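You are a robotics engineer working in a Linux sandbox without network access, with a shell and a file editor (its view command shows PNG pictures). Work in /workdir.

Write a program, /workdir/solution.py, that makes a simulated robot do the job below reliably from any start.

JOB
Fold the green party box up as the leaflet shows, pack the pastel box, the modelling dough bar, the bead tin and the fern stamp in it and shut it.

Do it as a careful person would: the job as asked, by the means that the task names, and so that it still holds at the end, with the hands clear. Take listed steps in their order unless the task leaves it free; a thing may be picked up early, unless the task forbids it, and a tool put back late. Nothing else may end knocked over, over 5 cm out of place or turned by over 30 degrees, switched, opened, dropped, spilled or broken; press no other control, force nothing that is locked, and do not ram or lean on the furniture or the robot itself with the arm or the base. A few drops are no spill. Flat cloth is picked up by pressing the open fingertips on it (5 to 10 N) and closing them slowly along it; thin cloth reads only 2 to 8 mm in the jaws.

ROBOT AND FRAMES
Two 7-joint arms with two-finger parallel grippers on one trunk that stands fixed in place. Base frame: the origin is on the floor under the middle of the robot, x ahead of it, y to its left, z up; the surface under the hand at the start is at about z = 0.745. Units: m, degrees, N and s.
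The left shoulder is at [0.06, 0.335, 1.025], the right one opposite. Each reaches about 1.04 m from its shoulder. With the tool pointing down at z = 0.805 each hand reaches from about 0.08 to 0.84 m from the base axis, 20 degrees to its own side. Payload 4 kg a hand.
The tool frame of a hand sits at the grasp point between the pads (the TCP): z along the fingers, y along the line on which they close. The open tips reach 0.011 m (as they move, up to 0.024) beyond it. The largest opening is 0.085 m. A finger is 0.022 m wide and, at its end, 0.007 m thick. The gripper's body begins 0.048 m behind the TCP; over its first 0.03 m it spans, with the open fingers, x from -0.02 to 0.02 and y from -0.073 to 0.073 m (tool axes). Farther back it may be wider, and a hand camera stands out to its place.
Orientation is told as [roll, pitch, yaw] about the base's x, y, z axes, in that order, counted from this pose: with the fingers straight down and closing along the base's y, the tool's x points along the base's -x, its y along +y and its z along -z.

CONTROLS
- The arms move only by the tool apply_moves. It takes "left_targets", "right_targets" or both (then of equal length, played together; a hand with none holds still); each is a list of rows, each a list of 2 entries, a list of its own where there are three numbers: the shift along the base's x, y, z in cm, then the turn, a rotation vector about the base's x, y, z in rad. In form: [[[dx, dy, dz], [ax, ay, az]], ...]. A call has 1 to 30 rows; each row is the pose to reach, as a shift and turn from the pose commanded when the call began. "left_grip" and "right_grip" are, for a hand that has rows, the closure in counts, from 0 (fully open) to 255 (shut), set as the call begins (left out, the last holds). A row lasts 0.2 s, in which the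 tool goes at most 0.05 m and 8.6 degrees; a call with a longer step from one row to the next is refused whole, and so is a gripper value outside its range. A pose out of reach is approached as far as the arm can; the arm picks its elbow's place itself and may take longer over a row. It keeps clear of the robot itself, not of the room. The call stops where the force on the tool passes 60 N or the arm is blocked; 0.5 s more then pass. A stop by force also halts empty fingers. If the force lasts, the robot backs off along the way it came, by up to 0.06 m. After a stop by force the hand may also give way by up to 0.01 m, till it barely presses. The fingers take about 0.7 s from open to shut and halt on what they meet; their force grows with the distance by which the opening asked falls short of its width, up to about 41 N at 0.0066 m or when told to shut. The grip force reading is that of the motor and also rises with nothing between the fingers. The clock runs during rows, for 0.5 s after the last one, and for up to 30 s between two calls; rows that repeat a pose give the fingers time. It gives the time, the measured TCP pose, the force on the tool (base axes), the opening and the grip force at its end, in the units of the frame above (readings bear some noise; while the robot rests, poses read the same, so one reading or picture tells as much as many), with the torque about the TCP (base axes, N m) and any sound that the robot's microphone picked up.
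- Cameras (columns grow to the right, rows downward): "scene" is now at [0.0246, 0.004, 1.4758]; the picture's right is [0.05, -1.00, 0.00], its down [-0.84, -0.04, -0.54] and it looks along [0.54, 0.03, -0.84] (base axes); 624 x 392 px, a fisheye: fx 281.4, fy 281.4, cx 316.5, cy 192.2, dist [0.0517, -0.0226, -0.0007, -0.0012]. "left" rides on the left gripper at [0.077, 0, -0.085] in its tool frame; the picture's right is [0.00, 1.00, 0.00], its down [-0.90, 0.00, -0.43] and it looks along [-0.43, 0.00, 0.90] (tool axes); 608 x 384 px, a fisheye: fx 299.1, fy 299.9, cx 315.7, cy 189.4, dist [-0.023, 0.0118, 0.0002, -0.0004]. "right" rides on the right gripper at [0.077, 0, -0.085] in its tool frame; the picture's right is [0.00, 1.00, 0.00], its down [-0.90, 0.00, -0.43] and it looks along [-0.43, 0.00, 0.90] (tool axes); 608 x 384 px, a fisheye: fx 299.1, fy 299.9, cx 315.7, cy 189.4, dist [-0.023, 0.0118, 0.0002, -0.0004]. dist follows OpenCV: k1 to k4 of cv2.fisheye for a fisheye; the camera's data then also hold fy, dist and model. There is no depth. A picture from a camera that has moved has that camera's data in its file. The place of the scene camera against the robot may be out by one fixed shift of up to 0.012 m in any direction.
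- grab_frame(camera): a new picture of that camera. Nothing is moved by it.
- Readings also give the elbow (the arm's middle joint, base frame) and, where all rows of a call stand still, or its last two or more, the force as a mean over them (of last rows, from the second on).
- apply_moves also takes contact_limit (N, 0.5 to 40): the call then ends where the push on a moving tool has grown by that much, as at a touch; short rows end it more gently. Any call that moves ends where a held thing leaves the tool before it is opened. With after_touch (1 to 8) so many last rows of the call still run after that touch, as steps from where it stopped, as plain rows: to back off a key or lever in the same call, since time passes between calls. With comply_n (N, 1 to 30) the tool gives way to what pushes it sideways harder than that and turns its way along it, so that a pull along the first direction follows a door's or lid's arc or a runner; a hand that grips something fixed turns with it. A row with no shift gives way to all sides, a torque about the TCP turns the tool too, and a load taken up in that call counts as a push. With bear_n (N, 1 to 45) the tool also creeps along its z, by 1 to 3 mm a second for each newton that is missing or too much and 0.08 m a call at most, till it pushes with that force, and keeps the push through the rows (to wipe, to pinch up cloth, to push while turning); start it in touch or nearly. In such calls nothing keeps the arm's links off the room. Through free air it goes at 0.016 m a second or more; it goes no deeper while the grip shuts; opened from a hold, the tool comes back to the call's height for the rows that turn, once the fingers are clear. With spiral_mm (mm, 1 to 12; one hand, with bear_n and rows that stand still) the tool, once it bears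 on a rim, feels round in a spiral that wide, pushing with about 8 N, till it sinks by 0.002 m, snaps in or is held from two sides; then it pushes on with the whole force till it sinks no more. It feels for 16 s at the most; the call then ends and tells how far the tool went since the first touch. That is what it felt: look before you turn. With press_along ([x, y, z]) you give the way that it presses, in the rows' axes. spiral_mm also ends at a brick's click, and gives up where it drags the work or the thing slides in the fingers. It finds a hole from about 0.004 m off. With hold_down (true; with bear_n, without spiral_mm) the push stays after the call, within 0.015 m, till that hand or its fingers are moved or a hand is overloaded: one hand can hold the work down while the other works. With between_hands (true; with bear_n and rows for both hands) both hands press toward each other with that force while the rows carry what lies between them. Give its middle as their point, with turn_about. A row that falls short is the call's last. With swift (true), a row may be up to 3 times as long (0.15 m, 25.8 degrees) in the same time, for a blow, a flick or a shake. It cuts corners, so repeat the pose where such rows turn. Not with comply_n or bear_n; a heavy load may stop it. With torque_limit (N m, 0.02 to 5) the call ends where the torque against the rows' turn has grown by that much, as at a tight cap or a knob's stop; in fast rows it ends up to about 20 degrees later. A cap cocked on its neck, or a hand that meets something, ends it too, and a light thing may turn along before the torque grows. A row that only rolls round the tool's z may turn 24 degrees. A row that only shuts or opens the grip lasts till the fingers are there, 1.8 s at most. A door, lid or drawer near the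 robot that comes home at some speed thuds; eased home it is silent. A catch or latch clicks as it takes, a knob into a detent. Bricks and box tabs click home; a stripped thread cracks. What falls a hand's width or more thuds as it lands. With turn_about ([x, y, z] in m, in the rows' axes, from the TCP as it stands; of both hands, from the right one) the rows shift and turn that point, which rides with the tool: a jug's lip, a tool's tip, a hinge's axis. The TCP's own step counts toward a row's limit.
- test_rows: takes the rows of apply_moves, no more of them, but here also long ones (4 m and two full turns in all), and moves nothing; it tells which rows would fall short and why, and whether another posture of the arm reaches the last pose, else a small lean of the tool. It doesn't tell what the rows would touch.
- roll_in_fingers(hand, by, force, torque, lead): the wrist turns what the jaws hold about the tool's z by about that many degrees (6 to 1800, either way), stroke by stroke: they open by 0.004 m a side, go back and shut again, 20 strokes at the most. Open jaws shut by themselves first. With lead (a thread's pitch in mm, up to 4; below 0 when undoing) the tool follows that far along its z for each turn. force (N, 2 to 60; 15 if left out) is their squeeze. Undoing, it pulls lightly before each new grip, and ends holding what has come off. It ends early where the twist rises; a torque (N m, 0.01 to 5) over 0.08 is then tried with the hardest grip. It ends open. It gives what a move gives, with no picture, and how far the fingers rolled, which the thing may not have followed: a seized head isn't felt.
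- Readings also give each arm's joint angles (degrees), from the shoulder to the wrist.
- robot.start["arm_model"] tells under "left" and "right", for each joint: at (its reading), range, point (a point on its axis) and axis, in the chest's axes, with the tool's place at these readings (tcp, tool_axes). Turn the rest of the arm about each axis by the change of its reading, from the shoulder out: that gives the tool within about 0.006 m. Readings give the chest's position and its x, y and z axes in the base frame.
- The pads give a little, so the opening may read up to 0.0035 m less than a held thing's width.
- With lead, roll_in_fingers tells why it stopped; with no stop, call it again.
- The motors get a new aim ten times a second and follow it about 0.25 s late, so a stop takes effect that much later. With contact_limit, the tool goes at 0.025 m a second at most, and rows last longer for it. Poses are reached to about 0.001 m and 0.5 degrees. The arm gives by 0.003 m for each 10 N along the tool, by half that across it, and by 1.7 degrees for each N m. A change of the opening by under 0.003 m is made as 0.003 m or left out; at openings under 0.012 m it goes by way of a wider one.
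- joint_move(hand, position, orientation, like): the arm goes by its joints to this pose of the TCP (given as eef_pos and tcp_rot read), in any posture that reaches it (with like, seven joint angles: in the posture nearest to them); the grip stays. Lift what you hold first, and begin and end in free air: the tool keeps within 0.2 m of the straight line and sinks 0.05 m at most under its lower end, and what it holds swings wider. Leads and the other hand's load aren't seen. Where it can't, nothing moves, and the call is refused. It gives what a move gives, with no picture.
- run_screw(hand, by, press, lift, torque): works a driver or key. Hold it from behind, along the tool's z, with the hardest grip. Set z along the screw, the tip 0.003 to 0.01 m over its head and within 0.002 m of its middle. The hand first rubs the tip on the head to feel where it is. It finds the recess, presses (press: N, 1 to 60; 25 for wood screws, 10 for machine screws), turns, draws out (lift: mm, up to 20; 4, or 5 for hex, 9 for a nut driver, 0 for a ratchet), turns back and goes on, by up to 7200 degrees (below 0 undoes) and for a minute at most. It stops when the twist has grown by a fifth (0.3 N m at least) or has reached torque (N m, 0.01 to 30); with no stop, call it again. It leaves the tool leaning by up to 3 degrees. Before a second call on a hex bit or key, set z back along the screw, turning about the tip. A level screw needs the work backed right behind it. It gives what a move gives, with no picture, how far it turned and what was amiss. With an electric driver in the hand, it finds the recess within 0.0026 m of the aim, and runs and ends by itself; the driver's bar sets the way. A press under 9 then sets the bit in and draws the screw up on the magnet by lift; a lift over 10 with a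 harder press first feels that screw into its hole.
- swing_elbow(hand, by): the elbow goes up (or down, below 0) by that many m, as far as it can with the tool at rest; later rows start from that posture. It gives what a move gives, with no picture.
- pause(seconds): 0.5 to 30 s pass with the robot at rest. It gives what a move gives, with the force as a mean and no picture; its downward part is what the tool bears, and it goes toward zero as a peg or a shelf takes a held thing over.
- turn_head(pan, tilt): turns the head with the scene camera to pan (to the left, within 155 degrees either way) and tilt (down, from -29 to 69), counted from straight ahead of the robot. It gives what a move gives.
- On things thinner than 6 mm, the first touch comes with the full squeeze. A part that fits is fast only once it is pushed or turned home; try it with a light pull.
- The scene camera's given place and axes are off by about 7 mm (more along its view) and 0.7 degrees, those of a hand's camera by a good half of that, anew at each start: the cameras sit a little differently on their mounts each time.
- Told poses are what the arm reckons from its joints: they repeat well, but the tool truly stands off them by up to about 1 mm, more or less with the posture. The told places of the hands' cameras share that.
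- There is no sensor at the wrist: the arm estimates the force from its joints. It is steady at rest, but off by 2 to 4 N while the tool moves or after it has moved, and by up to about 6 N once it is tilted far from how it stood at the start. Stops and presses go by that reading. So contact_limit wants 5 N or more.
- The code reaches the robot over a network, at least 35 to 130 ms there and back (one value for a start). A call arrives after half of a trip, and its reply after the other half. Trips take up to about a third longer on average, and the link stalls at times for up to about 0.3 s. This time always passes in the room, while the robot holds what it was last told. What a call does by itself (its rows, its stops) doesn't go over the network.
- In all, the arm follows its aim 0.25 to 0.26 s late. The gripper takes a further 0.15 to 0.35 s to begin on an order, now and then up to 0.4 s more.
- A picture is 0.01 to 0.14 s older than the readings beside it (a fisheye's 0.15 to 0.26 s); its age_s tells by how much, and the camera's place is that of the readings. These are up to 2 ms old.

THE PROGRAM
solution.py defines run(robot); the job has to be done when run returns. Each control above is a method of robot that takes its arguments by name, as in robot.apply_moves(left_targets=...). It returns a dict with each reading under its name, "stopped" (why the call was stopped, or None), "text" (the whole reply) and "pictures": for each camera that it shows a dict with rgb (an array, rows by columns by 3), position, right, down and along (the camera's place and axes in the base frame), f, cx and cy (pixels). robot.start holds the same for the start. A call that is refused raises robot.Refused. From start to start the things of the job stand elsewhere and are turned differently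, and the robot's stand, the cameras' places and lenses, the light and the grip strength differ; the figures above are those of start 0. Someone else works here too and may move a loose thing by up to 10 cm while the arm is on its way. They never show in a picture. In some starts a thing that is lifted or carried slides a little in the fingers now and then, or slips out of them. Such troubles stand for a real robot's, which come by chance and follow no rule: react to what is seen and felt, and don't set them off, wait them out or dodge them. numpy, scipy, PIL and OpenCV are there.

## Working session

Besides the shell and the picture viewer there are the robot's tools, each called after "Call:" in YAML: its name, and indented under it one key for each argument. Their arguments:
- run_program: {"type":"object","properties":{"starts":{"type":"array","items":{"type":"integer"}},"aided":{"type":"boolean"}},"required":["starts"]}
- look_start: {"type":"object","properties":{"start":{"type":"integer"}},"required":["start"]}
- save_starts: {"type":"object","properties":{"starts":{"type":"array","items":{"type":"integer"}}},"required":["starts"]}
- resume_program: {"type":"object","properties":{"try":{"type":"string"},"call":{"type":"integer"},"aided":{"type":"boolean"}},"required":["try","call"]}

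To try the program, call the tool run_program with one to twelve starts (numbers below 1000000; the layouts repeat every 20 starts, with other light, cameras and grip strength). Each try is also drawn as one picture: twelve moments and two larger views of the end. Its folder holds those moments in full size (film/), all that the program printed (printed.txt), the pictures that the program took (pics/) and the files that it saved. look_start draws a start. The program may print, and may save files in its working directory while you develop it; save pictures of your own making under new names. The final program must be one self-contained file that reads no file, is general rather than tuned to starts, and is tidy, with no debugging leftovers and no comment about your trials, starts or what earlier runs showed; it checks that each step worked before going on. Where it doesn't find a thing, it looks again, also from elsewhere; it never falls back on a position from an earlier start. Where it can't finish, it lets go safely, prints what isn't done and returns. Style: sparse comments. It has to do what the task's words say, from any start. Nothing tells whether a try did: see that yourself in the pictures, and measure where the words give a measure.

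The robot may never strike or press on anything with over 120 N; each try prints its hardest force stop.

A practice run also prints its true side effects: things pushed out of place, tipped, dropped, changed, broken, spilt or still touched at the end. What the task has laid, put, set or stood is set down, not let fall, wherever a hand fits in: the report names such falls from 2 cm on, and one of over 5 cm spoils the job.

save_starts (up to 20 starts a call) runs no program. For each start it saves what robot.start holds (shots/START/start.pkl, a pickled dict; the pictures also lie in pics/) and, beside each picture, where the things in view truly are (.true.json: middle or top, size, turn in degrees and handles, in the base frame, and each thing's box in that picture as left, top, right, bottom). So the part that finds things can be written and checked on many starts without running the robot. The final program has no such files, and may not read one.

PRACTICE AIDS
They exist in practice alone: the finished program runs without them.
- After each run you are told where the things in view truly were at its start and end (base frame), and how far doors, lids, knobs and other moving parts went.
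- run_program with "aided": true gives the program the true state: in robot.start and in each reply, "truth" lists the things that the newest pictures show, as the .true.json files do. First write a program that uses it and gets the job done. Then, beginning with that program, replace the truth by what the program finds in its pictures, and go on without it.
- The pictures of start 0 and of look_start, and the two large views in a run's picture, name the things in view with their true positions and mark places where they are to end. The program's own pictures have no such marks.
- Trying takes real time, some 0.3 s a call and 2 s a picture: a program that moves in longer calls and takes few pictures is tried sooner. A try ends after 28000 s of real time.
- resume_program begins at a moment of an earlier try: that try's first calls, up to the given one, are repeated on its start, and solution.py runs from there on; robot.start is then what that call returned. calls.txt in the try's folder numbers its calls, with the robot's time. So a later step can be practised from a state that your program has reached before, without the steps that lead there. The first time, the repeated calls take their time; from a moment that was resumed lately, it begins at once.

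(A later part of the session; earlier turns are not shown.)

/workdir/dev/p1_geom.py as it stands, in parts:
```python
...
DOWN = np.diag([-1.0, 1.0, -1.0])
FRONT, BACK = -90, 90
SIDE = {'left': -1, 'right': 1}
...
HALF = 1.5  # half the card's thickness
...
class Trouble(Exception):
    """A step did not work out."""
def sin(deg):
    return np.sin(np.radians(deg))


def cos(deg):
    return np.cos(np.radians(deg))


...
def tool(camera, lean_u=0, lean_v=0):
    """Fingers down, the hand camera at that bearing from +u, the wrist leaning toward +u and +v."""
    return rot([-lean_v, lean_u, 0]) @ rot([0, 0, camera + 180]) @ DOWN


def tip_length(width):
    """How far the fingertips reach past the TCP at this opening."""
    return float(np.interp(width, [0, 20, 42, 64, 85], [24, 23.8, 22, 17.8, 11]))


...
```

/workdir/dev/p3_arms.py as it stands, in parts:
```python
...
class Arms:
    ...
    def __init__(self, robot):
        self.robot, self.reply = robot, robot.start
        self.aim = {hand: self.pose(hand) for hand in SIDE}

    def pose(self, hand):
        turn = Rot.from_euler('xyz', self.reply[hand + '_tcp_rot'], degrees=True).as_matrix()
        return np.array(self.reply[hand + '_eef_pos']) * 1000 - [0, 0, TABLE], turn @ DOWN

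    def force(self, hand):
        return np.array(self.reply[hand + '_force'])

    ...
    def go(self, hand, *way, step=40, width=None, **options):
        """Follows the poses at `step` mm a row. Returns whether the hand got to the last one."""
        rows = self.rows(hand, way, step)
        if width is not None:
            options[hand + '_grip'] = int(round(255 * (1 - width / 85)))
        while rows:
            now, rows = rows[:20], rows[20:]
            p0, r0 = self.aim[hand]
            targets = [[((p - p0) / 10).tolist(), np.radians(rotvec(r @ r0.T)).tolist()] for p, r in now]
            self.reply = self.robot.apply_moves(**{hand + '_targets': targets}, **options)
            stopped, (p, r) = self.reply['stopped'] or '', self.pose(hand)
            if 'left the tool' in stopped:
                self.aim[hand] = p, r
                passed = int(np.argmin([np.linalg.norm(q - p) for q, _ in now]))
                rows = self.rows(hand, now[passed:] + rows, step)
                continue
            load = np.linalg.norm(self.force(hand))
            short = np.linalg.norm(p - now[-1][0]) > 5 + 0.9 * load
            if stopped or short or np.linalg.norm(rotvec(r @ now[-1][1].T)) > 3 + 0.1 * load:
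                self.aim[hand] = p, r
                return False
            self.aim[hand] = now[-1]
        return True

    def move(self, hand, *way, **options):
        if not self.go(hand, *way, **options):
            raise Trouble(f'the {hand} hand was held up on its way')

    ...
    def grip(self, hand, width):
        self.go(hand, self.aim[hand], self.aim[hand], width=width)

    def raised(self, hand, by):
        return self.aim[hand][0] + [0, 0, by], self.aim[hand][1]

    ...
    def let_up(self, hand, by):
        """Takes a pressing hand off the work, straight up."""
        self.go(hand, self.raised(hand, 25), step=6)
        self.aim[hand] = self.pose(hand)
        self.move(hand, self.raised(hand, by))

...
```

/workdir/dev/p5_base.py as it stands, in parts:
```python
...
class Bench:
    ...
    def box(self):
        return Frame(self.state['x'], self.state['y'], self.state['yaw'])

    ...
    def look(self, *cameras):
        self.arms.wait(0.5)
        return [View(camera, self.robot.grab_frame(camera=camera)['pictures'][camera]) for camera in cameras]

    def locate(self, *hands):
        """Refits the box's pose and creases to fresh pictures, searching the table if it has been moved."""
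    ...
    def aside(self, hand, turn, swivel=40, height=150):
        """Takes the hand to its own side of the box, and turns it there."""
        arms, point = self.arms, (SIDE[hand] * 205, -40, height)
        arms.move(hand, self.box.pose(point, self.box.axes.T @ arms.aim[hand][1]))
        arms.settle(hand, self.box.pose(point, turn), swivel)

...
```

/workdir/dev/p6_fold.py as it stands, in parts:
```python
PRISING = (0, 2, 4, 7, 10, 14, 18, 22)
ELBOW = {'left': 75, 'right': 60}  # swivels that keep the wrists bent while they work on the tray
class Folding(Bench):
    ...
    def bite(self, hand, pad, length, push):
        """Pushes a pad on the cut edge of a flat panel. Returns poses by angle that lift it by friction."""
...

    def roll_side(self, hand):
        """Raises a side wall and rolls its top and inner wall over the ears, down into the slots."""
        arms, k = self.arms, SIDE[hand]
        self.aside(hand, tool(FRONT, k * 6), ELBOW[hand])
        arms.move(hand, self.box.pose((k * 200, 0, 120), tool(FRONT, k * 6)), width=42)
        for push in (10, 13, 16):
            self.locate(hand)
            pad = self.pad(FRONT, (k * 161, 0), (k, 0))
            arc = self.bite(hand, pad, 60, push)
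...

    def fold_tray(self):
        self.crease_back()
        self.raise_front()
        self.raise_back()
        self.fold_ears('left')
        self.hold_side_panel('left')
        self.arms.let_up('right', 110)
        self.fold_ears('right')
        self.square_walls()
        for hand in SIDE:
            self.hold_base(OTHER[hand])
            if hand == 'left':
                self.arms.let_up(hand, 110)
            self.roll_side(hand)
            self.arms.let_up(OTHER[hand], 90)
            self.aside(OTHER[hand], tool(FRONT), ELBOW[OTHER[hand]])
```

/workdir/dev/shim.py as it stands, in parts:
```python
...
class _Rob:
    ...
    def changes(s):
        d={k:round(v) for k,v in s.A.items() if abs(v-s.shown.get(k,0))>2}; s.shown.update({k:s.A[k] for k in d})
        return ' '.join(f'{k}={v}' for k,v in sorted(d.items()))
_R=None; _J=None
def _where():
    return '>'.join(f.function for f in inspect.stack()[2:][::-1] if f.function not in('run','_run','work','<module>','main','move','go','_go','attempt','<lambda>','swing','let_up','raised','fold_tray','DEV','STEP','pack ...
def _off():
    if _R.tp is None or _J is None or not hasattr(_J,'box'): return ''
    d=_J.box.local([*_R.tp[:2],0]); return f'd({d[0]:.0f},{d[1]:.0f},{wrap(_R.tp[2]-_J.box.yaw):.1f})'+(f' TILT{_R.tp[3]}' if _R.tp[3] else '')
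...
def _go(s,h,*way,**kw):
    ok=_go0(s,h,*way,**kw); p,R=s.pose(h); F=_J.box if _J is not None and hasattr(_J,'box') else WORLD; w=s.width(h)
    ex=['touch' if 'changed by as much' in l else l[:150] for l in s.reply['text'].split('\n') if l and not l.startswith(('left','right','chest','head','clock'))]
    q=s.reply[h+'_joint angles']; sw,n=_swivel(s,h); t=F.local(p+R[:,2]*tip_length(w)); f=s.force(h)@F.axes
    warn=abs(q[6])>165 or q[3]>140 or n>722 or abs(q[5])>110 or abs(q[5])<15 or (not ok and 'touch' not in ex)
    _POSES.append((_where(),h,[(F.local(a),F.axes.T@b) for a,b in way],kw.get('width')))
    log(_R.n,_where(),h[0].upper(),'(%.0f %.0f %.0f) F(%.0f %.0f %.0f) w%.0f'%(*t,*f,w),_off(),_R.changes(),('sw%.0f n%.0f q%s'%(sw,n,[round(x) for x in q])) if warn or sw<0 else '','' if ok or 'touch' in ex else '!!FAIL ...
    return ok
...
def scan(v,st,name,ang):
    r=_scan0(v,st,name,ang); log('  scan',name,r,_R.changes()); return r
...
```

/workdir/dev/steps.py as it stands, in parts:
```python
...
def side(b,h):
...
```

View /workdir/runs/058_start0/film.png

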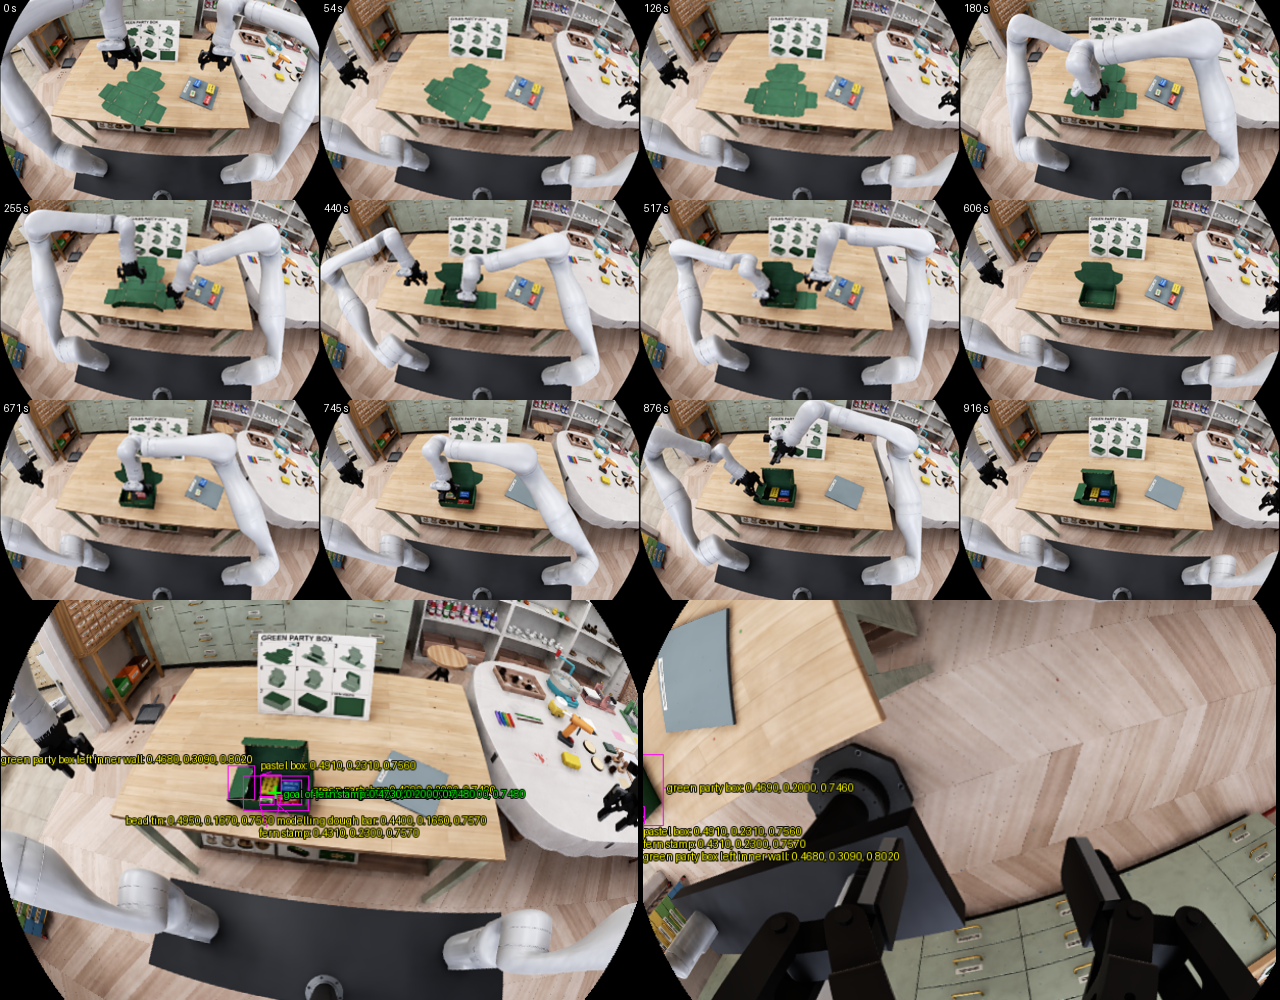

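```bash
cd /workdir && cat >> dev/shim.py <<'P'
def _foot(c):
    A=_R.A
    try: o,t,i=A[c+'o'],A[c+'t'],A[c+'i']
    except KeyError: return ''
    p=np.array([98.3,1.5])+sum(l*np.array([cos(a),sin(a)]) for l,a in ((59.2,o),(7.2,o+t),(59.3,o+t+i)))
    return 'o%.1f t%.1f i%.1f foot(%.1f %.1f)'%(o,t,i,*p)
P
python3 - <<'P'
s=open('/workdir/dev/shim.py').read()
s=s.replace("_off(),_R.changes(),('sw","_off(),_R.changes() if not globals().get('FINE') else _foot(h[0]),('sw")
open('/workdir/dev/shim.py','w').write(s)
P
cat > dev/x.py <<'P'
FINE=1
def STEP(self):
    hand='left'; arms,k,box=self.arms,SIDE[hand],self.box
    def finger(u, z, lean, width, which):
        turn = tool(FRONT, k * lean)
        return box.pose((k * u, 0, z), turn, (0, np.sign(turn[0, 1]) * k * which * width / 2, tip_length(width)))
    for z, width, lean in ((20, 38, 4), (11, 40, 2), (11, 30, 1), (11, 24, 0), (11, 19, 0), (11, 16, 0), (11,13,0),(11,20,0),(11,12,0),(11,20,0)):
        arms.go(hand, finger(100.3, z, lean, width, 1), width=width, step=4)
    arms.grip(hand, 0)
    arms.grip(hand, 30)
    arms.move(hand, arms.raised(hand, 80), step=15)
    top = lambda z: box.pose((k * 94, 0, z), tool(FRONT))
    arms.move(hand, top(85), width=0)
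    arms.move(hand, top(67))
    for z in range(60, 52, -2):
        arms.go(hand, top(z), step=3)
    arms.let_up(hand, 20)
P
./R 058_start7 233 dev/x.py
```

```text
1349 solution.py
```

Call:
resume_program:
  try: "058_start7"
  call: 233
  aided: true

```text
start 7: the program ran to its end; ended at 498 s after 21 calls; force stops 0; side effects: party box is still touched; picture: runs/059_start7/film.png
truly, at the start (base frame, m): green party box middle [0.538, 0.245, 0.746], turned -124.0 degrees; pastel box middle [0.554, -0.205, 0.762], turned -86.0 degrees; green party box inside top [0.542, 0.243, 0.748], turned -124.0 degrees; modelling dough bar middle [0.558, -0.295, 0.763], turned -93.0 degrees; bead tin middle [0.461, -0.203, 0.762], turned -94.0 degrees; fern stamp middle [0.462, -0.296, 0.763], turned -83.0 degrees; party favours board middle [0.499, -0.248, 0.749], turned -89.0 degrees; green party box right wall top middle [0.449, 0.111, 0.746], turned to 0.0 degrees (shut 90.0, open 0.0); green party box right outer wall middle [0.467, 0.138, 0.746], turned to 0.0 degrees (shut 90.0, open 0.0); green party box right inner wall middle [0.431, 0.084, 0.746], turned to 0.0 degrees (shut 90.0, open 0.0); green party box right front ear middle [0.396, 0.193, 0.746], turned to -0.0 degrees (shut 90.0, open 0.0); green party box right back ear middle [0.545, 0.093, 0.746], turned to 0.0 degrees (shut 90.0, open 0.0); green party box front wall middle [0.463, 0.295, 0.746], turned to 0.0 degrees (shut 90.0, open 0.0); green party box back wall middle [0.614, 0.194, 0.746], turned to -0.0 degrees (shut 90.0, open 0.0); green party box right lid wing middle [0.629, 0.054, 0.746], turned to 0.0 degrees (shut 90.0, open 0.0); green party box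 lid middle [0.689, 0.145, 0.746], turned to 0.0 degrees (shut 90.0, open 0.0)
truly, at the end (base frame, m): green party box middle [0.474, 0.203, 0.746], turned -91.0 degrees; pastel box middle [0.554, -0.205, 0.762], turned -86.0 degrees; green party box inside top [0.478, 0.203, 0.748], turned -91.0 degrees; modelling dough bar middle [0.558, -0.295, 0.763], turned -93.0 degrees; bead tin middle [0.461, -0.203, 0.762], turned -94.0 degrees; fern stamp middle [0.462, -0.296, 0.763], turned -83.0 degrees; green party box left wall top middle [0.475, 0.298, 0.806], turned to 86.9 degrees (shut 90.0, open 0.0); green party box right front ear middle [0.438, 0.105, 0.776], turned to 83.1 degrees (shut 90.0, open 0.0); green party box left lid wing middle [0.54, 0.311, 0.867], turned to 0.3 degrees (shut 90.0, open 0.0); green party box right back ear middle [0.508, 0.104, 0.776], turned to 82.0 degrees (shut 90.0, open 0.0); green party box front wall middle [0.412, 0.203, 0.776], turned to 88.0 degrees (shut 90.0, open 0.0); green party box back wall middle [0.537, 0.202, 0.776], turned to 88.0 degrees (shut 90.0, open 0.0); green party box right outer wall middle [0.472, 0.075, 0.747], turned to 0.3 degrees (shut 90.0, open 0.0); green party box left inner wall middle [0.475, 0.294, 0.777], turned to 92.4 degrees (shut 90.0, open 0.0); green party box left outer wall middle [0.475, 0.301, 0.776], turned to 89.5 degrees (shut 90.0, open 0.0); green party box left front ear middle [0.44, 0.298, 0.776], turned to 89.5 degrees (shut 90.0, open 0.0)
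truly, parts that move: green party box right wall top turns from 90 (shut) to 0 (open) degrees: 0 at the start, -0.4 to 0 on the way, -0.4 at the end; green party box right outer wall turns from 90 (shut) to 0 (open) degrees: 0 at the start, -0.1 to 0.6 on the way, 0.3 at the end; green party box right inner wall turns from 90 (shut) to 0 (open) degrees: 0 at the start, 0 to 0.4 on the way, 0.3 at the end; green party box right front ear turns from 90 (shut) to 0 (open) degrees: -0 at the start, -39.9 to 161.4 on the way, 83.1 at the end; green party box right back ear turns from 90 (shut) to 0 (open) degrees: 0 at the start, -32.4 to 159.2 on the way, 82 at the end; green party box front wall turns from 90 (shut) to 0 (open) degrees: 0 at the start, 0 to 149.6 on the way, 88 at the end; green party box back wall turns from 90 (shut) to 0 (open) degrees: -0 at the start, -0 to 149.2 on the way, 88 at the end; green party box right lid wing turns from 90 (shut) to 0 (open) degrees: 0 at the start, 0 to 0.4 on the way, 0.3 at the end
```

```bash
cd /workdir && cat runs/059*/log.txt | cut -c1-150
```

```text
234  L (-82 0 22) F(0 -1 2) w39 d(2,3,0.6) o90.1 t97.9 i47.8 foot(57.7 10.7)  
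235  L (-81 -0 11) F(1 1 2) w39 d(2,3,0.6) o89.8 t98.1 i52.4 foot(62.0 8.2)  
236  L (-85 0 10) F(4 -0 0) w30 d(2,3,0.6) o89.6 t97.9 i61.7 foot(70.5 4.3)  
237  L (-85 0 11) F(9 -0 -1) w26 d(2,3,0.6) o89.0 t96.2 i64.8 foot(71.9 4.3)  
238  L (-89 0 11) F(6 -3 2) w21 d(0,3,0.6) o88.9 t82.2 i84.9 foot(78.0 4.3)  
239  L (-90 0 12) F(6 -1 4) w19 d(0,3,0.6) o89.0 t78.8 i90.1 foot(79.9 4.2)  
240  L (-92 0 12) F(7 0 3) w16 d(0,3,0.6) o89.3 t72.3 i100.9 foot(84.5 4.2)  
241  L (-92 -0 10) F(-0 -0 0) w20 d(0,3,0.6) o89.3 t72.2 i101.0 foot(84.5 4.2)  
242  L (-92 -0 10) F(4 -1 1) w14 d(0,3,0.6) o89.5 t70.9 i103.5 foot(85.7 4.1)  
243  L (-92 -0 10) F(-0 -0 -1) w20 d(0,3,0.6) o89.5 t70.9 i103.7 foot(85.9 4.1)  
244 grip L (-94 -0 10) F(-4 -1 0) w9 d(0,3,0.6) o90.3 t69.6 i110.5 foot(91.6 3.9)  
245 grip L (-94 -0 12) F(0 -0 -1) w30 d(0,3,0.6) o89.7 t76.1 i103.1 foot(90.5 3.2)  
246  L (-92 -0 92) F(-1 0 -2) w30 d(0,3,0.6) o89.7 t76.6 i102.5 foot(90.4 3.1)  
247  L (-95 -0 84) F(1 0 0) w0 d(0,3,0.6) o89.6 t76.8 i102.3 foot(90.4 3.1)  
248  L (-95 -0 66) F(-1 -0 0) w0 d(0,3,0.6) o89.6 t76.9 i102.2 foot(90.4 3.1)  
249  L (-95 -0 62) F(-0 -3 10) w0 d(0,3,0.6) o89.6 t80.5 i98.7 foot(90.4 2.6)   heard: click, click
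250  L (-95 -0 62) F(-1 -2 12) w0 d(0,3,0.6) o89.6 t80.5 i98.7 foot(90.4 2.6)  
251  L (-94 -0 62) F(-1 -3 16) w0 d(0,3,0.6) o90.0 t81.9 i97.4 foot(90.4 2.4)  
252  L (-94 -0 62) F(-1 -6 21) w0 d(0,3,0.6) o90.3 t86.8 i92.5 foot(90.4 1.8)  
253  L (-95 -1 78) F(-1 -0 -0) w0 d(0,3,0.6) o89.5 t86.9 i92.4 foot(90.4 1.9)  
254  L (-95 -0 98) F(-0 1 -2) w0 d(0,3,0.6) o89.5 t86.9 i92.4 foot(90.4 1.9)  
```

```bash
cd /workdir && cat > dev/x.py <<'P'
FINE=1
def STEP(self):
    hand='left'; arms,k,box=self.arms,SIDE[hand],self.box
    def finger(u, z, lean, width, which):
        turn = tool(FRONT, k * lean)
        return box.pose((k * u, 0, z), turn, (0, np.sign(turn[0, 1]) * k * which * width / 2, tip_length(width)))
    arms.grip(hand, 0)
    arms.grip(hand, 30)
    arms.move(hand, arms.raised(hand, 70), step=15)
    top = lambda z,u=94: box.pose((k * u, 0, z), tool(FRONT))
    arms.move(hand, top(85), width=0)
    arms.move(hand, top(67))
    for z in (60,56,54):
        arms.go(hand, top(z), step=3)
    for u in (91,88,94,98,102,94):
        arms.go(hand, top(56,u), step=3)
    arms.let_up(hand, 20)
    self.look('left')
P
./R 058_start0 235 dev/x.py
```

```text
1350 solution.py
```

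Call:
resume_program:
  try: "058_start0"
  call: 235
  aided: true

```text
start 0: the program ran to its end; ended at 507 s after 18 calls; force stops 0; side effects: party box is still touched; picture: runs/060_start0/film.png
truly, at the start (base frame, m): green party box middle [0.465, 0.229, 0.746], turned -112.0 degrees; pastel box middle [0.576, -0.27, 0.762], turned 160.0 degrees; green party box inside top [0.469, 0.227, 0.748], turned -112.0 degrees; modelling dough bar middle [0.492, -0.237, 0.763], turned 153.0 degrees; bead tin middle [0.615, -0.185, 0.762], turned 152.0 degrees; fern stamp middle [0.529, -0.149, 0.763], turned 163.0 degrees; party favours board middle [0.559, -0.203, 0.749], turned 157.0 degrees; green party box right outer wall middle [0.417, 0.11, 0.746], turned to 0.0 degrees (shut 90.0, open 0.0); green party box right front ear middle [0.336, 0.149, 0.746], turned to -0.0 degrees (shut 90.0, open 0.0); green party box front wall middle [0.381, 0.262, 0.746], turned to 0.0 degrees (shut 90.0, open 0.0); green party box right wall top middle [0.405, 0.079, 0.746], turned to 0.0 degrees (shut 90.0, open 0.0); green party box right back ear middle [0.502, 0.082, 0.746], turned to 0.0 degrees (shut 90.0, open 0.0); green party box back wall middle [0.549, 0.195, 0.746], turned to -0.0 degrees (shut 90.0, open 0.0); green party box right inner wall middle [0.393, 0.049, 0.746], turned to 0.0 degrees (shut 90.0, open 0.0); green party box right lid wing middle [0.593, 0.06, 0.746], turned to 0.0 degrees (shut 90.0, open 0.0); green party box left outer wall middle [0.513, 0.347, 0.746], turned to 0.0 degrees (shut 90.0, open 0.0)
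truly, at the end (base frame, m): green party box middle [0.461, 0.198, 0.746], turned -88.0 degrees; pastel box middle [0.576, -0.27, 0.762], turned 160.0 degrees; green party box inside top [0.465, 0.198, 0.748], turned -88.0 degrees; modelling dough bar middle [0.492, -0.237, 0.763], turned 153.0 degrees; bead tin middle [0.615, -0.185, 0.762], turned 152.0 degrees; fern stamp middle [0.529, -0.149, 0.763], turned 163.0 degrees; green party box left inner wall middle [0.457, 0.302, 0.805], turned to 63.1 degrees (shut 90.0, open 0.0); green party box right front ear middle [0.429, 0.097, 0.777], turned to 80.8 degrees (shut 90.0, open 0.0); green party box left lid wing middle [0.521, 0.309, 0.867], turned to 0.3 degrees (shut 90.0, open 0.0); green party box right back ear middle [0.5, 0.102, 0.776], turned to 84.5 degrees (shut 90.0, open 0.0); green party box front wall middle [0.398, 0.195, 0.776], turned to 86.0 degrees (shut 90.0, open 0.0); green party box back wall middle [0.524, 0.201, 0.776], turned to 88.0 degrees (shut 90.0, open 0.0); green party box left wall top middle [0.456, 0.332, 0.796], turned to 54.1 degrees (shut 90.0, open 0.0); green party box right outer wall middle [0.466, 0.07, 0.747], turned to 0.1 degrees (shut 90.0, open 0.0); green party box left back ear middle [0.492, 0.295, 0.776], turned to 87.8 degrees (shut 90.0, open 0.0); green party box left front ear middle [0.421, 0.294, 0.777], turned to 83.9 degrees (shut 90.0, open 0.0)
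truly, parts that move: green party box right outer wall turns from 90 (shut) to 0 (open) degrees: 0 at the start, 0 to 0.6 on the way, 0.1 at the end; green party box right front ear turns from 90 (shut) to 0 (open) degrees: -0 at the start, -48.4 to 157.2 on the way, 80.8 at the end; green party box front wall turns from 90 (shut) to 0 (open) degrees: 0 at the start, 0 to 151.8 on the way, 86 at the end; green party box right wall top turns from 90 (shut) to 0 (open) degrees: 0 at the start, -0.3 to 0 on the way, -0.2 at the end; green party box right back ear turns from 90 (shut) to 0 (open) degrees: 0 at the start, -27.8 to 162 on the way, 84.5 at the end; green party box back wall turns from 90 (shut) to 0 (open) degrees: -0 at the start, -0 to 147.9 on the way, 88 at the end; green party box right inner wall turns from 90 (shut) to 0 (open) degrees: 0 at the start, 0 to 0.3 on the way, 0.2 at the end; green party box right lid wing turns from 90 (shut) to 0 (open) degrees: 0 at the start, 0 to 0.5 on the way, 0.5 at the end
```

```bash
cd /workdir && cat runs/060*/log.txt | cut -c1-150
```

```text
236 grip L (-96 0 22) F(1 -0 6) w10 d(-0,-0,0.4) o90.0 t69.0 i111.0 foot(91.6 4.0)  
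237 grip L (-96 -0 23) F(2 0 -0) w30 d(-0,-0,0.4) o89.8 t69.4 i109.2 foot(90.1 4.0)  
238  L (-95 -0 91) F(-0 0 -1) w30 d(-0,-0,0.4) o89.8 t69.4 i109.2 foot(90.1 4.0)  
239  L (-97 0 84) F(2 0 0) w0 d(-0,-0,0.4) o89.8 t69.4 i109.2 foot(90.1 4.0)  
240  L (-97 -0 65) F(2 1 1) w0 d(-0,-0,0.4) o89.8 t69.4 i109.1 foot(90.0 4.0)  
241  L (-97 0 63) F(1 -1 10) w0 d(-0,-0,0.4) o89.9 t69.5 i109.1 foot(90.1 4.0)  
242  L (-97 0 63) F(-0 -2 18) w0 d(-0,-0,0.4) o89.9 t69.5 i109.0 foot(90.0 4.0)  
243  L (-97 0 63) F(-1 -3 22) w0 d(-0,-0,0.4) o89.9 t69.5 i109.0 foot(90.0 4.0)  
244  L (-96 0 63) F(-3 -3 21) w0 d(-0,-0,0.4) o90.4 t68.7 i109.8 foot(90.0 4.0)  
245  L (-96 0 63) F(-9 -3 20) w0 d(-0,-0,0.4) o90.5 t68.7 i109.8 foot(90.0 4.0)  
246  L (-97 0 63) F(0 -3 20) w0 d(-0,-0,0.4) o89.9 t69.5 i109.0 foot(90.0 4.0)  
247  L (-97 0 63) F(5 -2 19) w0 d(-0,-0,0.4) o89.8 t69.6 i108.9 foot(90.0 4.0)  
248  L (-102 1 61) F(4 -2 14) w0 d(-0,-0,0.4) o89.8 t69.6 i108.9 foot(90.0 4.0)  
249  L (-101 1 61) F(-6 -1 14) w0 d(-0,-0,0.4) o90.5 t68.6 i109.8 foot(89.9 4.0)  
250  L (-97 1 80) F(2 1 -2) w0 d(-0,-0,0.4) o51.8 t54.1 i63.1 foot(74.7 66.3)  
251  L (-97 -0 100) F(0 1 -1) w0 d(-0,-0,0.4) o51.8 t54.1 i63.1 foot(74.7 66.3)  
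```

```bash
cd /workdir && cat > dev/x.py <<'P'
FINE=1
def STEP(self):
    hand='left'; arms,k,box=self.arms,SIDE[hand],self.box
    arms.grip(hand, 0)
    for i in range(6):
        arms.go(hand, arms.raised(hand,-2.5), step=2)
    arms.grip(hand, 30)
    arms.let_up(hand,70)
P
./R 058_start0 235 dev/x.py
```

```text
1340 solution.py
```

Call:
resume_program:
  try: "058_start0"
  call: 235
  aided: true

```text
start 0: the program ran to its end; ended at 501 s after 10 calls; force stops 0; side effects: party box is still touched; picture: runs/061_start0/film.png
truly, at the start (base frame, m): green party box middle [0.465, 0.229, 0.746], turned -112.0 degrees; pastel box middle [0.576, -0.27, 0.762], turned 160.0 degrees; green party box inside top [0.469, 0.227, 0.748], turned -112.0 degrees; modelling dough bar middle [0.492, -0.237, 0.763], turned 153.0 degrees; bead tin middle [0.615, -0.185, 0.762], turned 152.0 degrees; fern stamp middle [0.529, -0.149, 0.763], turned 163.0 degrees; party favours board middle [0.559, -0.203, 0.749], turned 157.0 degrees; green party box right outer wall middle [0.417, 0.11, 0.746], turned to 0.0 degrees (shut 90.0, open 0.0); green party box right front ear middle [0.336, 0.149, 0.746], turned to -0.0 degrees (shut 90.0, open 0.0); green party box front wall middle [0.381, 0.262, 0.746], turned to 0.0 degrees (shut 90.0, open 0.0); green party box right wall top middle [0.405, 0.079, 0.746], turned to 0.0 degrees (shut 90.0, open 0.0); green party box right back ear middle [0.502, 0.082, 0.746], turned to 0.0 degrees (shut 90.0, open 0.0); green party box back wall middle [0.549, 0.195, 0.746], turned to -0.0 degrees (shut 90.0, open 0.0); green party box right inner wall middle [0.393, 0.049, 0.746], turned to 0.0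 degrees (shut 90.0, open 0.0); green party box right lid wing middle [0.593, 0.06, 0.746], turned to 0.0 degrees (shut 90.0, open 0.0); green party box left outer wall middle [0.513, 0.347, 0.746], turned to 0.0 degrees (shut 90.0, open 0.0)
truly, at the end (base frame, m): green party box middle [0.461, 0.198, 0.746], turned -88.0 degrees; pastel box middle [0.576, -0.27, 0.762], turned 160.0 degrees; green party box inside top [0.465, 0.198, 0.748], turned -88.0 degrees; modelling dough bar middle [0.492, -0.237, 0.763], turned 153.0 degrees; bead tin middle [0.615, -0.185, 0.762], turned 152.0 degrees; fern stamp middle [0.529, -0.149, 0.763], turned 163.0 degrees; green party box left wall top middle [0.457, 0.293, 0.806], turned to 81.0 degrees (shut 90.0, open 0.0); green party box right front ear middle [0.43, 0.097, 0.776], turned to 80.8 degrees (shut 90.0, open 0.0); green party box right back ear middle [0.5, 0.102, 0.776], turned to 84.5 degrees (shut 90.0, open 0.0); green party box left lid wing middle [0.521, 0.309, 0.867], turned to 0.3 degrees (shut 90.0, open 0.0); green party box front wall middle [0.399, 0.196, 0.776], turned to 87.9 degrees (shut 90.0, open 0.0); green party box back wall middle [0.524, 0.201, 0.776], turned to 88.1 degrees (shut 90.0, open 0.0); green party box right outer wall middle [0.466, 0.07, 0.747], turned to 0.1 degrees (shut 90.0, open 0.0); green party box left inner wall middle [0.457, 0.289, 0.778], turned to 98.2 degrees (shut 90.0, open 0.0); green party box left outer wall middle [0.457, 0.297, 0.776], turned to 89.6 degrees (shut 90.0, open 0.0); green party box left back ear middle [0.492, 0.295, 0.776], turned to 89.5 degrees (shut 90.0, open 0.0)
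truly, parts that move: green party box right outer wall turns from 90 (shut) to 0 (open) degrees: 0 at the start, 0 to 0.1 on the way, 0.1 at the end; green party box right front ear turns from 90 (shut) to 0 (open) degrees: -0 at the start, -0 to 80.8 on the way, 80.8 at the end; green party box front wall turns from 90 (shut) to 0 (open) degrees: 0 at the start, 0 to 87.9 on the way, 87.9 at the end; green party box right wall top turns from 90 (shut) to 0 (open) degrees: 0 at the start, 0 to 0 on the way, 0 at the end; green party box right back ear turns from 90 (shut) to 0 (open) degrees: 0 at the start, 0 to 84.5 on the way, 84.5 at the end; green party box back wall turns from 90 (shut) to 0 (open) degrees: -0 at the start, -0 to 88.1 on the way, 88.1 at the end; green party box right inner wall turns from 90 (shut) to 0 (open) degrees: 0 at the start, 0 to 0 on the way, 0 at the end; green party box right lid wing turns from 90 (shut) to 0 (open) degrees: 0 at the start, 0 to 0 on the way, 0 at the end
```

```bash
cd /workdir && cat runs/061*/log.txt | cut -c1-150
```

```text
236 grip L (-96 0 22) F(1 -0 6) w10 d(-0,-0,0.4) o90.0 t69.0 i111.0 foot(91.6 4.0)  
237  L (-96 0 22) F(1 -1 11) w10 d(-0,-0,0.4) o90.0 t69.4 i110.6 foot(91.6 3.9)  
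238  L (-96 0 21) F(0 -2 15) w10 d(-0,-0,0.4) o90.1 t73.8 i106.4 foot(91.6 3.4)  
239  L (-95 0 20) F(0 -3 19) w10 d(-0,-0,0.4) o90.2 t80.7 i99.7 foot(91.6 2.5)   heard: click, click
240  L (-95 1 19) F(-1 -4 24) w10 d(-0,-0,0.4) o90.1 t80.9 i99.6 foot(91.7 2.5)  
241  L (-95 1 19) F(-1 -6 29) w10 d(-0,-0,0.4) o90.2 t80.9 i99.6 foot(91.7 2.5)  
242  L (-95 1 19) F(-1 -7 31) w10 d(-0,-0,0.4) o90.3 t80.9 i99.5 foot(91.6 2.5)  
243 grip L (-95 1 20) F(1 -0 -0) w30 d(-0,-0,0.4) o89.6 t81.0 i98.2 foot(90.4 2.6) sw65 n403 q[-38, 66, -77, 114, 73, 70, 107] !!FAIL
244  L (-95 -0 31) F(1 1 -2) w30 d(-0,-0,0.4) o89.6 t81.0 i98.2 foot(90.4 2.6) sw65 n407 q[-38, 65, -78, 113, 71, 71, 109] !!FAIL
245  L (-94 -0 101) F(1 1 -0) w30 d(-0,-0,0.4) o89.6 t81.0 i98.2 foot(90.4 2.6)  
```

```bash
cd /workdir && python3 - <<'P'
def sub(f,a,b,n=1):
    s=open(f).read(); assert s.count(a)>=1,(f,a); open(f,'w').write(s.replace(a,b) if n==0 else s.replace(a,b,n))
f='dev/p6_fold.py'
s=open(f).read()
a=s.index('    def roll_side'); b=s.index('    def fold_tray')
s=s[:a]+'''    def lift_side(self, hand):
        """Prises the flat side panel up and bends it along the base."""
        arms, k = self.arms, SIDE[hand]
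        self.aside(hand, tool(FRONT, k * 6), ELBOW[hand])
        arms.move(hand, self.box.pose((k * 200, 0, 120), tool(FRONT, k * 6)), width=42)
        for push in (10, 13, 16):
            self.locate(hand)
            pad = self.pad(FRONT, (k * 161, 0), (k, 0))
            arc = self.bite(hand, pad, 60, push)
            arms.go(hand, *map(arc, (*PRISING, 27, 32, 38, 45, 52)), step=12)
            arms.go(hand, *map(arc, (46, 40, 34, 28)), pad(68, 27), pad(68, 6), step=15)
            if np.mean(scan(self.look(hand), self.state, hand + ' inner', range(0, 51, 2))) > 10:
                break
            arms.move(hand, pad(68, 120))
        else:
            raise Trouble(f'the {hand} side could not be lifted')
        radius = lambda t: np.interp(t, [3, 24], [117, 112])
        arc = lambda t: pad(radius(t) * cos(t) + HALF * sin(t) - 62.7, radius(t) * sin(t))
        arms.go(hand, *map(arc, range(3, 86, 4)), step=12)
        arms.go(hand, *map(arc, range(78, 40, -6)), step=15)

    def roll_side(self, hand):
        """Raises a side wall and rolls its top and inner wall over the ears, ending with a finger on either side."""
        arms, k, box = self.arms, SIDE[hand], self.box

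        def finger(u, z, lean, width, which):
            turn = tool(FRONT, k * lean)
            return box.pose((k * u, 0, z), turn, (0, np.sign(turn[0, 1]) * k * which * width / 2, tip_length(width)))

        inner = lambda u, z, lean=35: finger(u, z, lean, 25, -1)
        arms.move(hand, finger(190, 125, 6, 42, 1), inner(215, 120, 10), step=20)
        arms.move(hand, inner(222, 110, 20), inner(222, 60, 25), width=25, step=20)
        arms.go(hand, inner(200, 60, 30), inner(170, 78), inner(140, 88), inner(117, 85), inner(102, 82), step=8)
        for u, z in ((92, 79), (84, 73), (80, 65), (79, 58)):
            arms.go(hand, inner(u, z), step=8)
        for z, width, lean in ((40, 25, 30), (35, 30, 20), (27, 34, 10), (20, 38, 4), (11, 40, 2), (11, 30, 1),
                               (11, 24, 0), (11, 18, 0), (11, 13, 0)):
            arms.go(hand, finger(100.3, z, lean, width, 1), width=width, step=4)

    def lock_side(self, hand):
        """Squeezes the inner wall upright and pushes its tabs into the slots till they click."""
        arms, (level, turn) = self.arms, self.arms.aim[hand]
        for _ in range(7):
            arms.grip(hand, 0)
            for depth in (5, 8, 11):
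                if arms.width(hand) < 12.5 and not arms.clicks:
                    arms.go(hand, (level - [0, 0, depth], turn), step=3)
            arms.go(hand, (np.append(level[:2], arms.pose(hand)[0][2] - 1), turn))
            arms.grip(hand, arms.width(hand) + 7)
            if arms.clicks:
                break
            arms.go(hand, (level, turn))
        else:
            raise Trouble(f'the tabs of the {hand} wall did not click home')
        arms.grip(hand, 30)
        arms.move(hand, arms.raised(hand, 82), step=15)
        self.state.update({f'{hand} {part}': 90 for part in ('wall', 'top', 'inner', 'front ear', 'back ear')})

        top = lambda z: self.box.pose((SIDE[hand] * 94, 0, z), tool(FRONT))
        arms.move(hand, top(85), width=0)
        arms.move(hand, top(67))
        free = arms.force(hand)[2]
        for z in range(58, 46, -2):
            arms.go(hand, top(z), step=3)
            if arms.force(hand)[2] - free > 18:
                break
        arms.let_up(hand, 20)

'''+s[b:]
s=s.replace('''            self.roll_side(hand)
''','''            self.lift_side(hand)
            self.arms.clicks = 0
            self.roll_side(hand)
            self.lock_side(hand)
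''')
open(f,'w').write(s)
sub('dev/p3_arms.py',"        self.robot, self.reply = robot, robot.start\n","        self.robot, self.reply, self.clicks = robot, robot.start, 0\n")
sub('dev/p3_arms.py',"            stopped, (p, r) =","            self.clicks += self.reply['text'].count('click')\n            stopped, (p, r) =")
sub('dev/shim.py',"_R.changes() if not globals().get('FINE') else _foot(h[0])","_R.changes() if 'lock_side' not in _where() else _foot(h[0])")
P
./B
```

```text
1349 solution.py
```

Call:
run_program:
  starts: [0,7,3]
  aided: true

```text
start 0: the program ran to its end; ended at 953 s after 525 calls; force stops 0; side effects: none; picture: runs/062_start0/film.png
truly, at the start (base frame, m): green party box middle [0.465, 0.229, 0.746], turned -112.0 degrees; pastel box middle [0.576, -0.27, 0.762], turned 160.0 degrees; green party box inside top [0.469, 0.227, 0.748], turned -112.0 degrees; modelling dough bar middle [0.492, -0.237, 0.763], turned 153.0 degrees; bead tin middle [0.615, -0.185, 0.762], turned 152.0 degrees; fern stamp middle [0.529, -0.149, 0.763], turned 163.0 degrees; party favours board middle [0.559, -0.203, 0.749], turned 157.0 degrees; green party box right outer wall middle [0.417, 0.11, 0.746], turned to 0.0 degrees (shut 90.0, open 0.0); green party box right front ear middle [0.336, 0.149, 0.746], turned to -0.0 degrees (shut 90.0, open 0.0); green party box front wall middle [0.381, 0.262, 0.746], turned to 0.0 degrees (shut 90.0, open 0.0); green party box right wall top middle [0.405, 0.079, 0.746], turned to 0.0 degrees (shut 90.0, open 0.0); green party box right back ear middle [0.502, 0.082, 0.746], turned to 0.0 degrees (shut 90.0, open 0.0); green party box back wall middle [0.549, 0.195, 0.746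], turned to -0.0 degrees (shut 90.0, open 0.0); green party box right inner wall middle [0.393, 0.049, 0.746], turned to 0.0 degrees (shut 90.0, open 0.0); green party box right lid wing middle [0.593, 0.06, 0.746], turned to 0.0 degrees (shut 90.0, open 0.0); green party box left outer wall middle [0.513, 0.347, 0.746], turned to 0.0 degrees (shut 90.0, open 0.0)
truly, at the end (base frame, m): green party box middle [0.459, 0.196, 0.746], turned -89.0 degrees; pastel box middle [0.481, 0.237, 0.756], turned 180.0 degrees; green party box inside top [0.463, 0.196, 0.748], turned -89.0 degrees; modelling dough bar middle [0.431, 0.162, 0.757], turned -89.0 degrees; bead tin middle [0.482, 0.163, 0.756], turned -89.0 degrees; fern stamp middle [0.425, 0.24, 0.757], turned -90.0 degrees
truly, parts that move: green party box right outer wall turns from 90 (shut) to 0 (open) degrees: 0 at the start, -0.1 to 90.4 on the way, 89.5 at the end; green party box right front ear turns from 90 (shut) to 0 (open) degrees: -0 at the start, -38.5 to 159.2 on the way, 89.5 at the end; green party box front wall turns from 90 (shut) to 0 (open) degrees: 0 at the start, 0 to 149.3 on the way, 89.3 at the end; green party box right wall top turns from 90 (shut) to 0 (open) degrees: 0 at the start, -0.4 to 98.3 on the way, 87.8 at the end; green party box right back ear turns from 90 (shut) to 0 (open) degrees: 0 at the start, -30.1 to 162 on the way, 89.5 at the end; green party box back wall turns from 90 (shut) to 0 (open) degrees: -0 at the start, -0 to 148.6 on the way, 91.1 at the end; green party box right inner wall turns from 90 (shut) to 0 (open) degrees: 0 at the start, 0 to 107.9 on the way, 91.5 at the end; green party box right lid wing turns from 90 (shut) to 0 (open) degrees: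 0 at the start, 0 to 172 on the way, 98.3 at the end

start 7: the program ran to its end; ended at 793 s after 443 calls; force stops 0; side effects: none; picture: runs/062_start7/film.png
truly, at the start (base frame, m): green party box middle [0.538, 0.245, 0.746], turned -124.0 degrees; pastel box middle [0.554, -0.205, 0.762], turned -86.0 degrees; green party box inside top [0.542, 0.243, 0.748], turned -124.0 degrees; modelling dough bar middle [0.558, -0.295, 0.763], turned -93.0 degrees; bead tin middle [0.461, -0.203, 0.762], turned -94.0 degrees; fern stamp middle [0.462, -0.296, 0.763], turned -83.0 degrees; party favours board middle [0.499, -0.248, 0.749], turned -89.0 degrees; green party box right wall top middle [0.449, 0.111, 0.746], turned to 0.0 degrees (shut 90.0, open 0.0); green party box right outer wall middle [0.467, 0.138, 0.746], turned to 0.0 degrees (shut 90.0, open 0.0); green party box right inner wall middle [0.431, 0.084, 0.746], turned to 0.0 degrees (shut 90.0, open 0.0); green party box right front ear middle [0.396, 0.193, 0.746], turned to -0.0 degrees (shut 90.0, open 0.0); green party box right back ear middle [0.545, 0.093, 0.746], turned to 0.0 degrees (shut 90.0, open 0.0); green party box front wall middle [0.463, 0.295, 0.746], turned to 0.0 degrees (shut 90.0, open 0.0); green party box back wall middle [0.614, 0.194, 0.746], turned to -0.0 degrees (shut 90.0, open 0.0); green party box right lid wing middle [0.629, 0.054, 0.746], turned to 0.0 degrees (shut 90.0, open 0.0); green party box lid middle [0.689, 0.145, 0.746], turned to 0.0 degrees (shut 90.0, open 0.0)
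truly, at the end (base frame, m): green party box middle [0.426, 0.171, 0.746], turned -90.0 degrees; pastel box middle [0.524, -0.199, 0.762], turned -87.0 degrees; green party box inside top [0.43, 0.171, 0.748], turned -90.0 degrees; modelling dough bar middle [0.558, -0.295, 0.763], turned -93.0 degrees; bead tin middle [0.459, -0.203, 0.762], turned -93.0 degrees; fern stamp middle [0.462, -0.296, 0.763], turned -83.0 degrees; green party box right lid wing middle [0.488, 0.062, 0.867], turned to 0.3 degrees (shut 90.0, open 0.0); green party box right wall top middle [0.426, 0.075, 0.806], turned to 87.9 degrees (shut 90.0, open 0.0); green party box right outer wall middle [0.426, 0.072, 0.776], turned to 89.5 degrees (shut 90.0, open 0.0); green party box right inner wall middle [0.426, 0.079, 0.777], turned to 91.4 degrees (shut 90.0, open 0.0); green party box tuck flap middle [0.488, 0.171, 0.951], turned to 0.9 degrees (shut 90.0, open 0.0); green party box lid middle [0.488, 0.171, 0.865], turned to 0.4 degrees (shut 90.0, open 0.0); party favours board middle [0.499, -0.248, 0.749], turned -89.0 degrees; green party box front wall middle [0.364, 0.17, 0.776], turned to 89.8 degrees (shut 90.0, open 0.0); green party box back wall middle [0.487, 0.171, 0.776], turned to 89.3 degrees (shut 90.0, open 0.0); green party box left lid wing middle [0.488, 0.28, 0.867], turned to 0.3 degrees (shut 90.0, open 0.0)
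truly, parts that move: green party box right wall top turns from 90 (shut) to 0 (open) degrees: 0 at the start, -0.4 to 98.3 on the way, 87.9 at the end; green party box right outer wall turns from 90 (shut) to 0 (open) degrees: 0 at the start, -0.1 to 90.4 on the way, 89.5 at the end; green party box right inner wall turns from 90 (shut) to 0 (open) degrees: 0 at the start, 0 to 109.9 on the way, 91.4 at the end; green party box right front ear turns from 90 (shut) to 0 (open) degrees: -0 at the start, -34.8 to 160.2 on the way, 89.5 at the end; green party box right back ear turns from 90 (shut) to 0 (open) degrees: 0 at the start, -31.1 to 160.4 on the way, 89.5 at the end; green party box front wall turns from 90 (shut) to 0 (open) degrees: 0 at the start, 0 to 148.4 on the way, 89.8 at the end; green party box back wall turns from 90 (shut) to 0 (open) degrees: -0 at the start, -0 to 148.8 on the way, 89.3 at the end; green party box right lid wing turns from 90 (shut) to 0 (open) degrees: 0 at the start, 0 to 0.4 on the way, 0.3 at the end
FAILED uble(f'the {item.name} could not be packed')
<run_path>.Trouble: the pastel box could not be packed

start 3: the program ran to its end; ended at 1028 s after 585 calls; force stops 0; side effects: none; picture: runs/062_start3/film.png
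truly, at the start (base frame, m): green party box middle [0.486, 0.32, 0.746], turned -170.0 degrees; pastel box middle [0.494, -0.185, 0.762], turned 115.0 degrees; green party box inside top [0.487, 0.316, 0.748], turned -170.0 degrees; modelling dough bar middle [0.458, -0.102, 0.763], turned 108.0 degrees; bead tin middle [0.582, -0.153, 0.762], turned 107.0 degrees; fern stamp middle [0.547, -0.067, 0.763], turned 118.0 degrees; green party box back wall middle [0.502, 0.23, 0.746], turned to -0.0 degrees (shut 90.0, open 0.0); party favours board middle [0.53, -0.125, 0.749], turned 112.0 degrees; green party box lid middle [0.516, 0.142, 0.746], turned to 0.0 degrees (shut 90.0, open 0.0); green party box right back ear middle [0.381, 0.211, 0.746], turned to 0.0 degrees (shut 90.0, open 0.0); green party box left back ear middle [0.622, 0.252, 0.746], turned to 0.0 degrees (shut 90.0, open 0.0); green party box right lid wing middle [0.409, 0.123, 0.746], turned to 0.0 degrees (shut 90.0, open 0.0); green party box right outer wall middle [0.36, 0.299, 0.746], turned to 0.0 degrees (shut 90.0, open 0.0); green party box left lid wing middle [0.624, 0.159, 0.746], turned to 0.0 degrees (shut 90.0, open 0.0); green party box left outer wall middle [0.613, 0.342, 0.746], turned to 0.0 degrees (shut 90.0, open 0.0); green party box right wall top middle [0.328, 0.293, 0.746], turned to 0.0 degrees (shut 90.0, open 0.0)
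truly, at the end (base frame, m): green party box middle [0.426, 0.169, 0.746], turned -90.0 degrees; pastel box middle [0.448, 0.21, 0.756], turned -180.0 degrees; green party box inside top [0.43, 0.169, 0.748], turned -90.0 degrees; modelling dough bar middle [0.398, 0.135, 0.757], turned 90.0 degrees; bead tin middle [0.451, 0.136, 0.756], turned 91.0 degrees; fern stamp middle [0.392, 0.213, 0.757], turned 90.0 degrees
truly, parts that move: green party box back wall turns from 90 (shut) to 0 (open) degrees: -0 at the start, -0 to 148.4 on the way, 91.1 at the end; green party box lid turns from 90 (shut) to 0 (open) degrees: 0 at the start, -5 to 91.1 on the way, 91.1 at the end; green party box right back ear turns from 90 (shut) to 0 (open) degrees: 0 at the start, -29.3 to 160.6 on the way, 89.5 at the end; green party box left back ear turns from 90 (shut) to 0 (open) degrees: 0 at the start, -13.4 to 161.7 on the way, 89.5 at the end; green party box right lid wing turns from 90 (shut) to 0 (open) degrees: 0 at the start, 0 to 172 on the way, 98.1 at the end; green party box right outer wall turns from 90 (shut) to 0 (open) degrees: 0 at the start, -0.1 to 90.4 on the way, 89.5 at the end; green party box left lid wing turns from 90 (shut) to 0 (open) degrees: 0 at the start, 0 to 172 on the way, 103.1 at the end; green party box left outer wall turns from 90 (shut) to 0 (open) degrees: 0 at the start, -0.1 to 90.7 on the way, 89.5 at the end
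```

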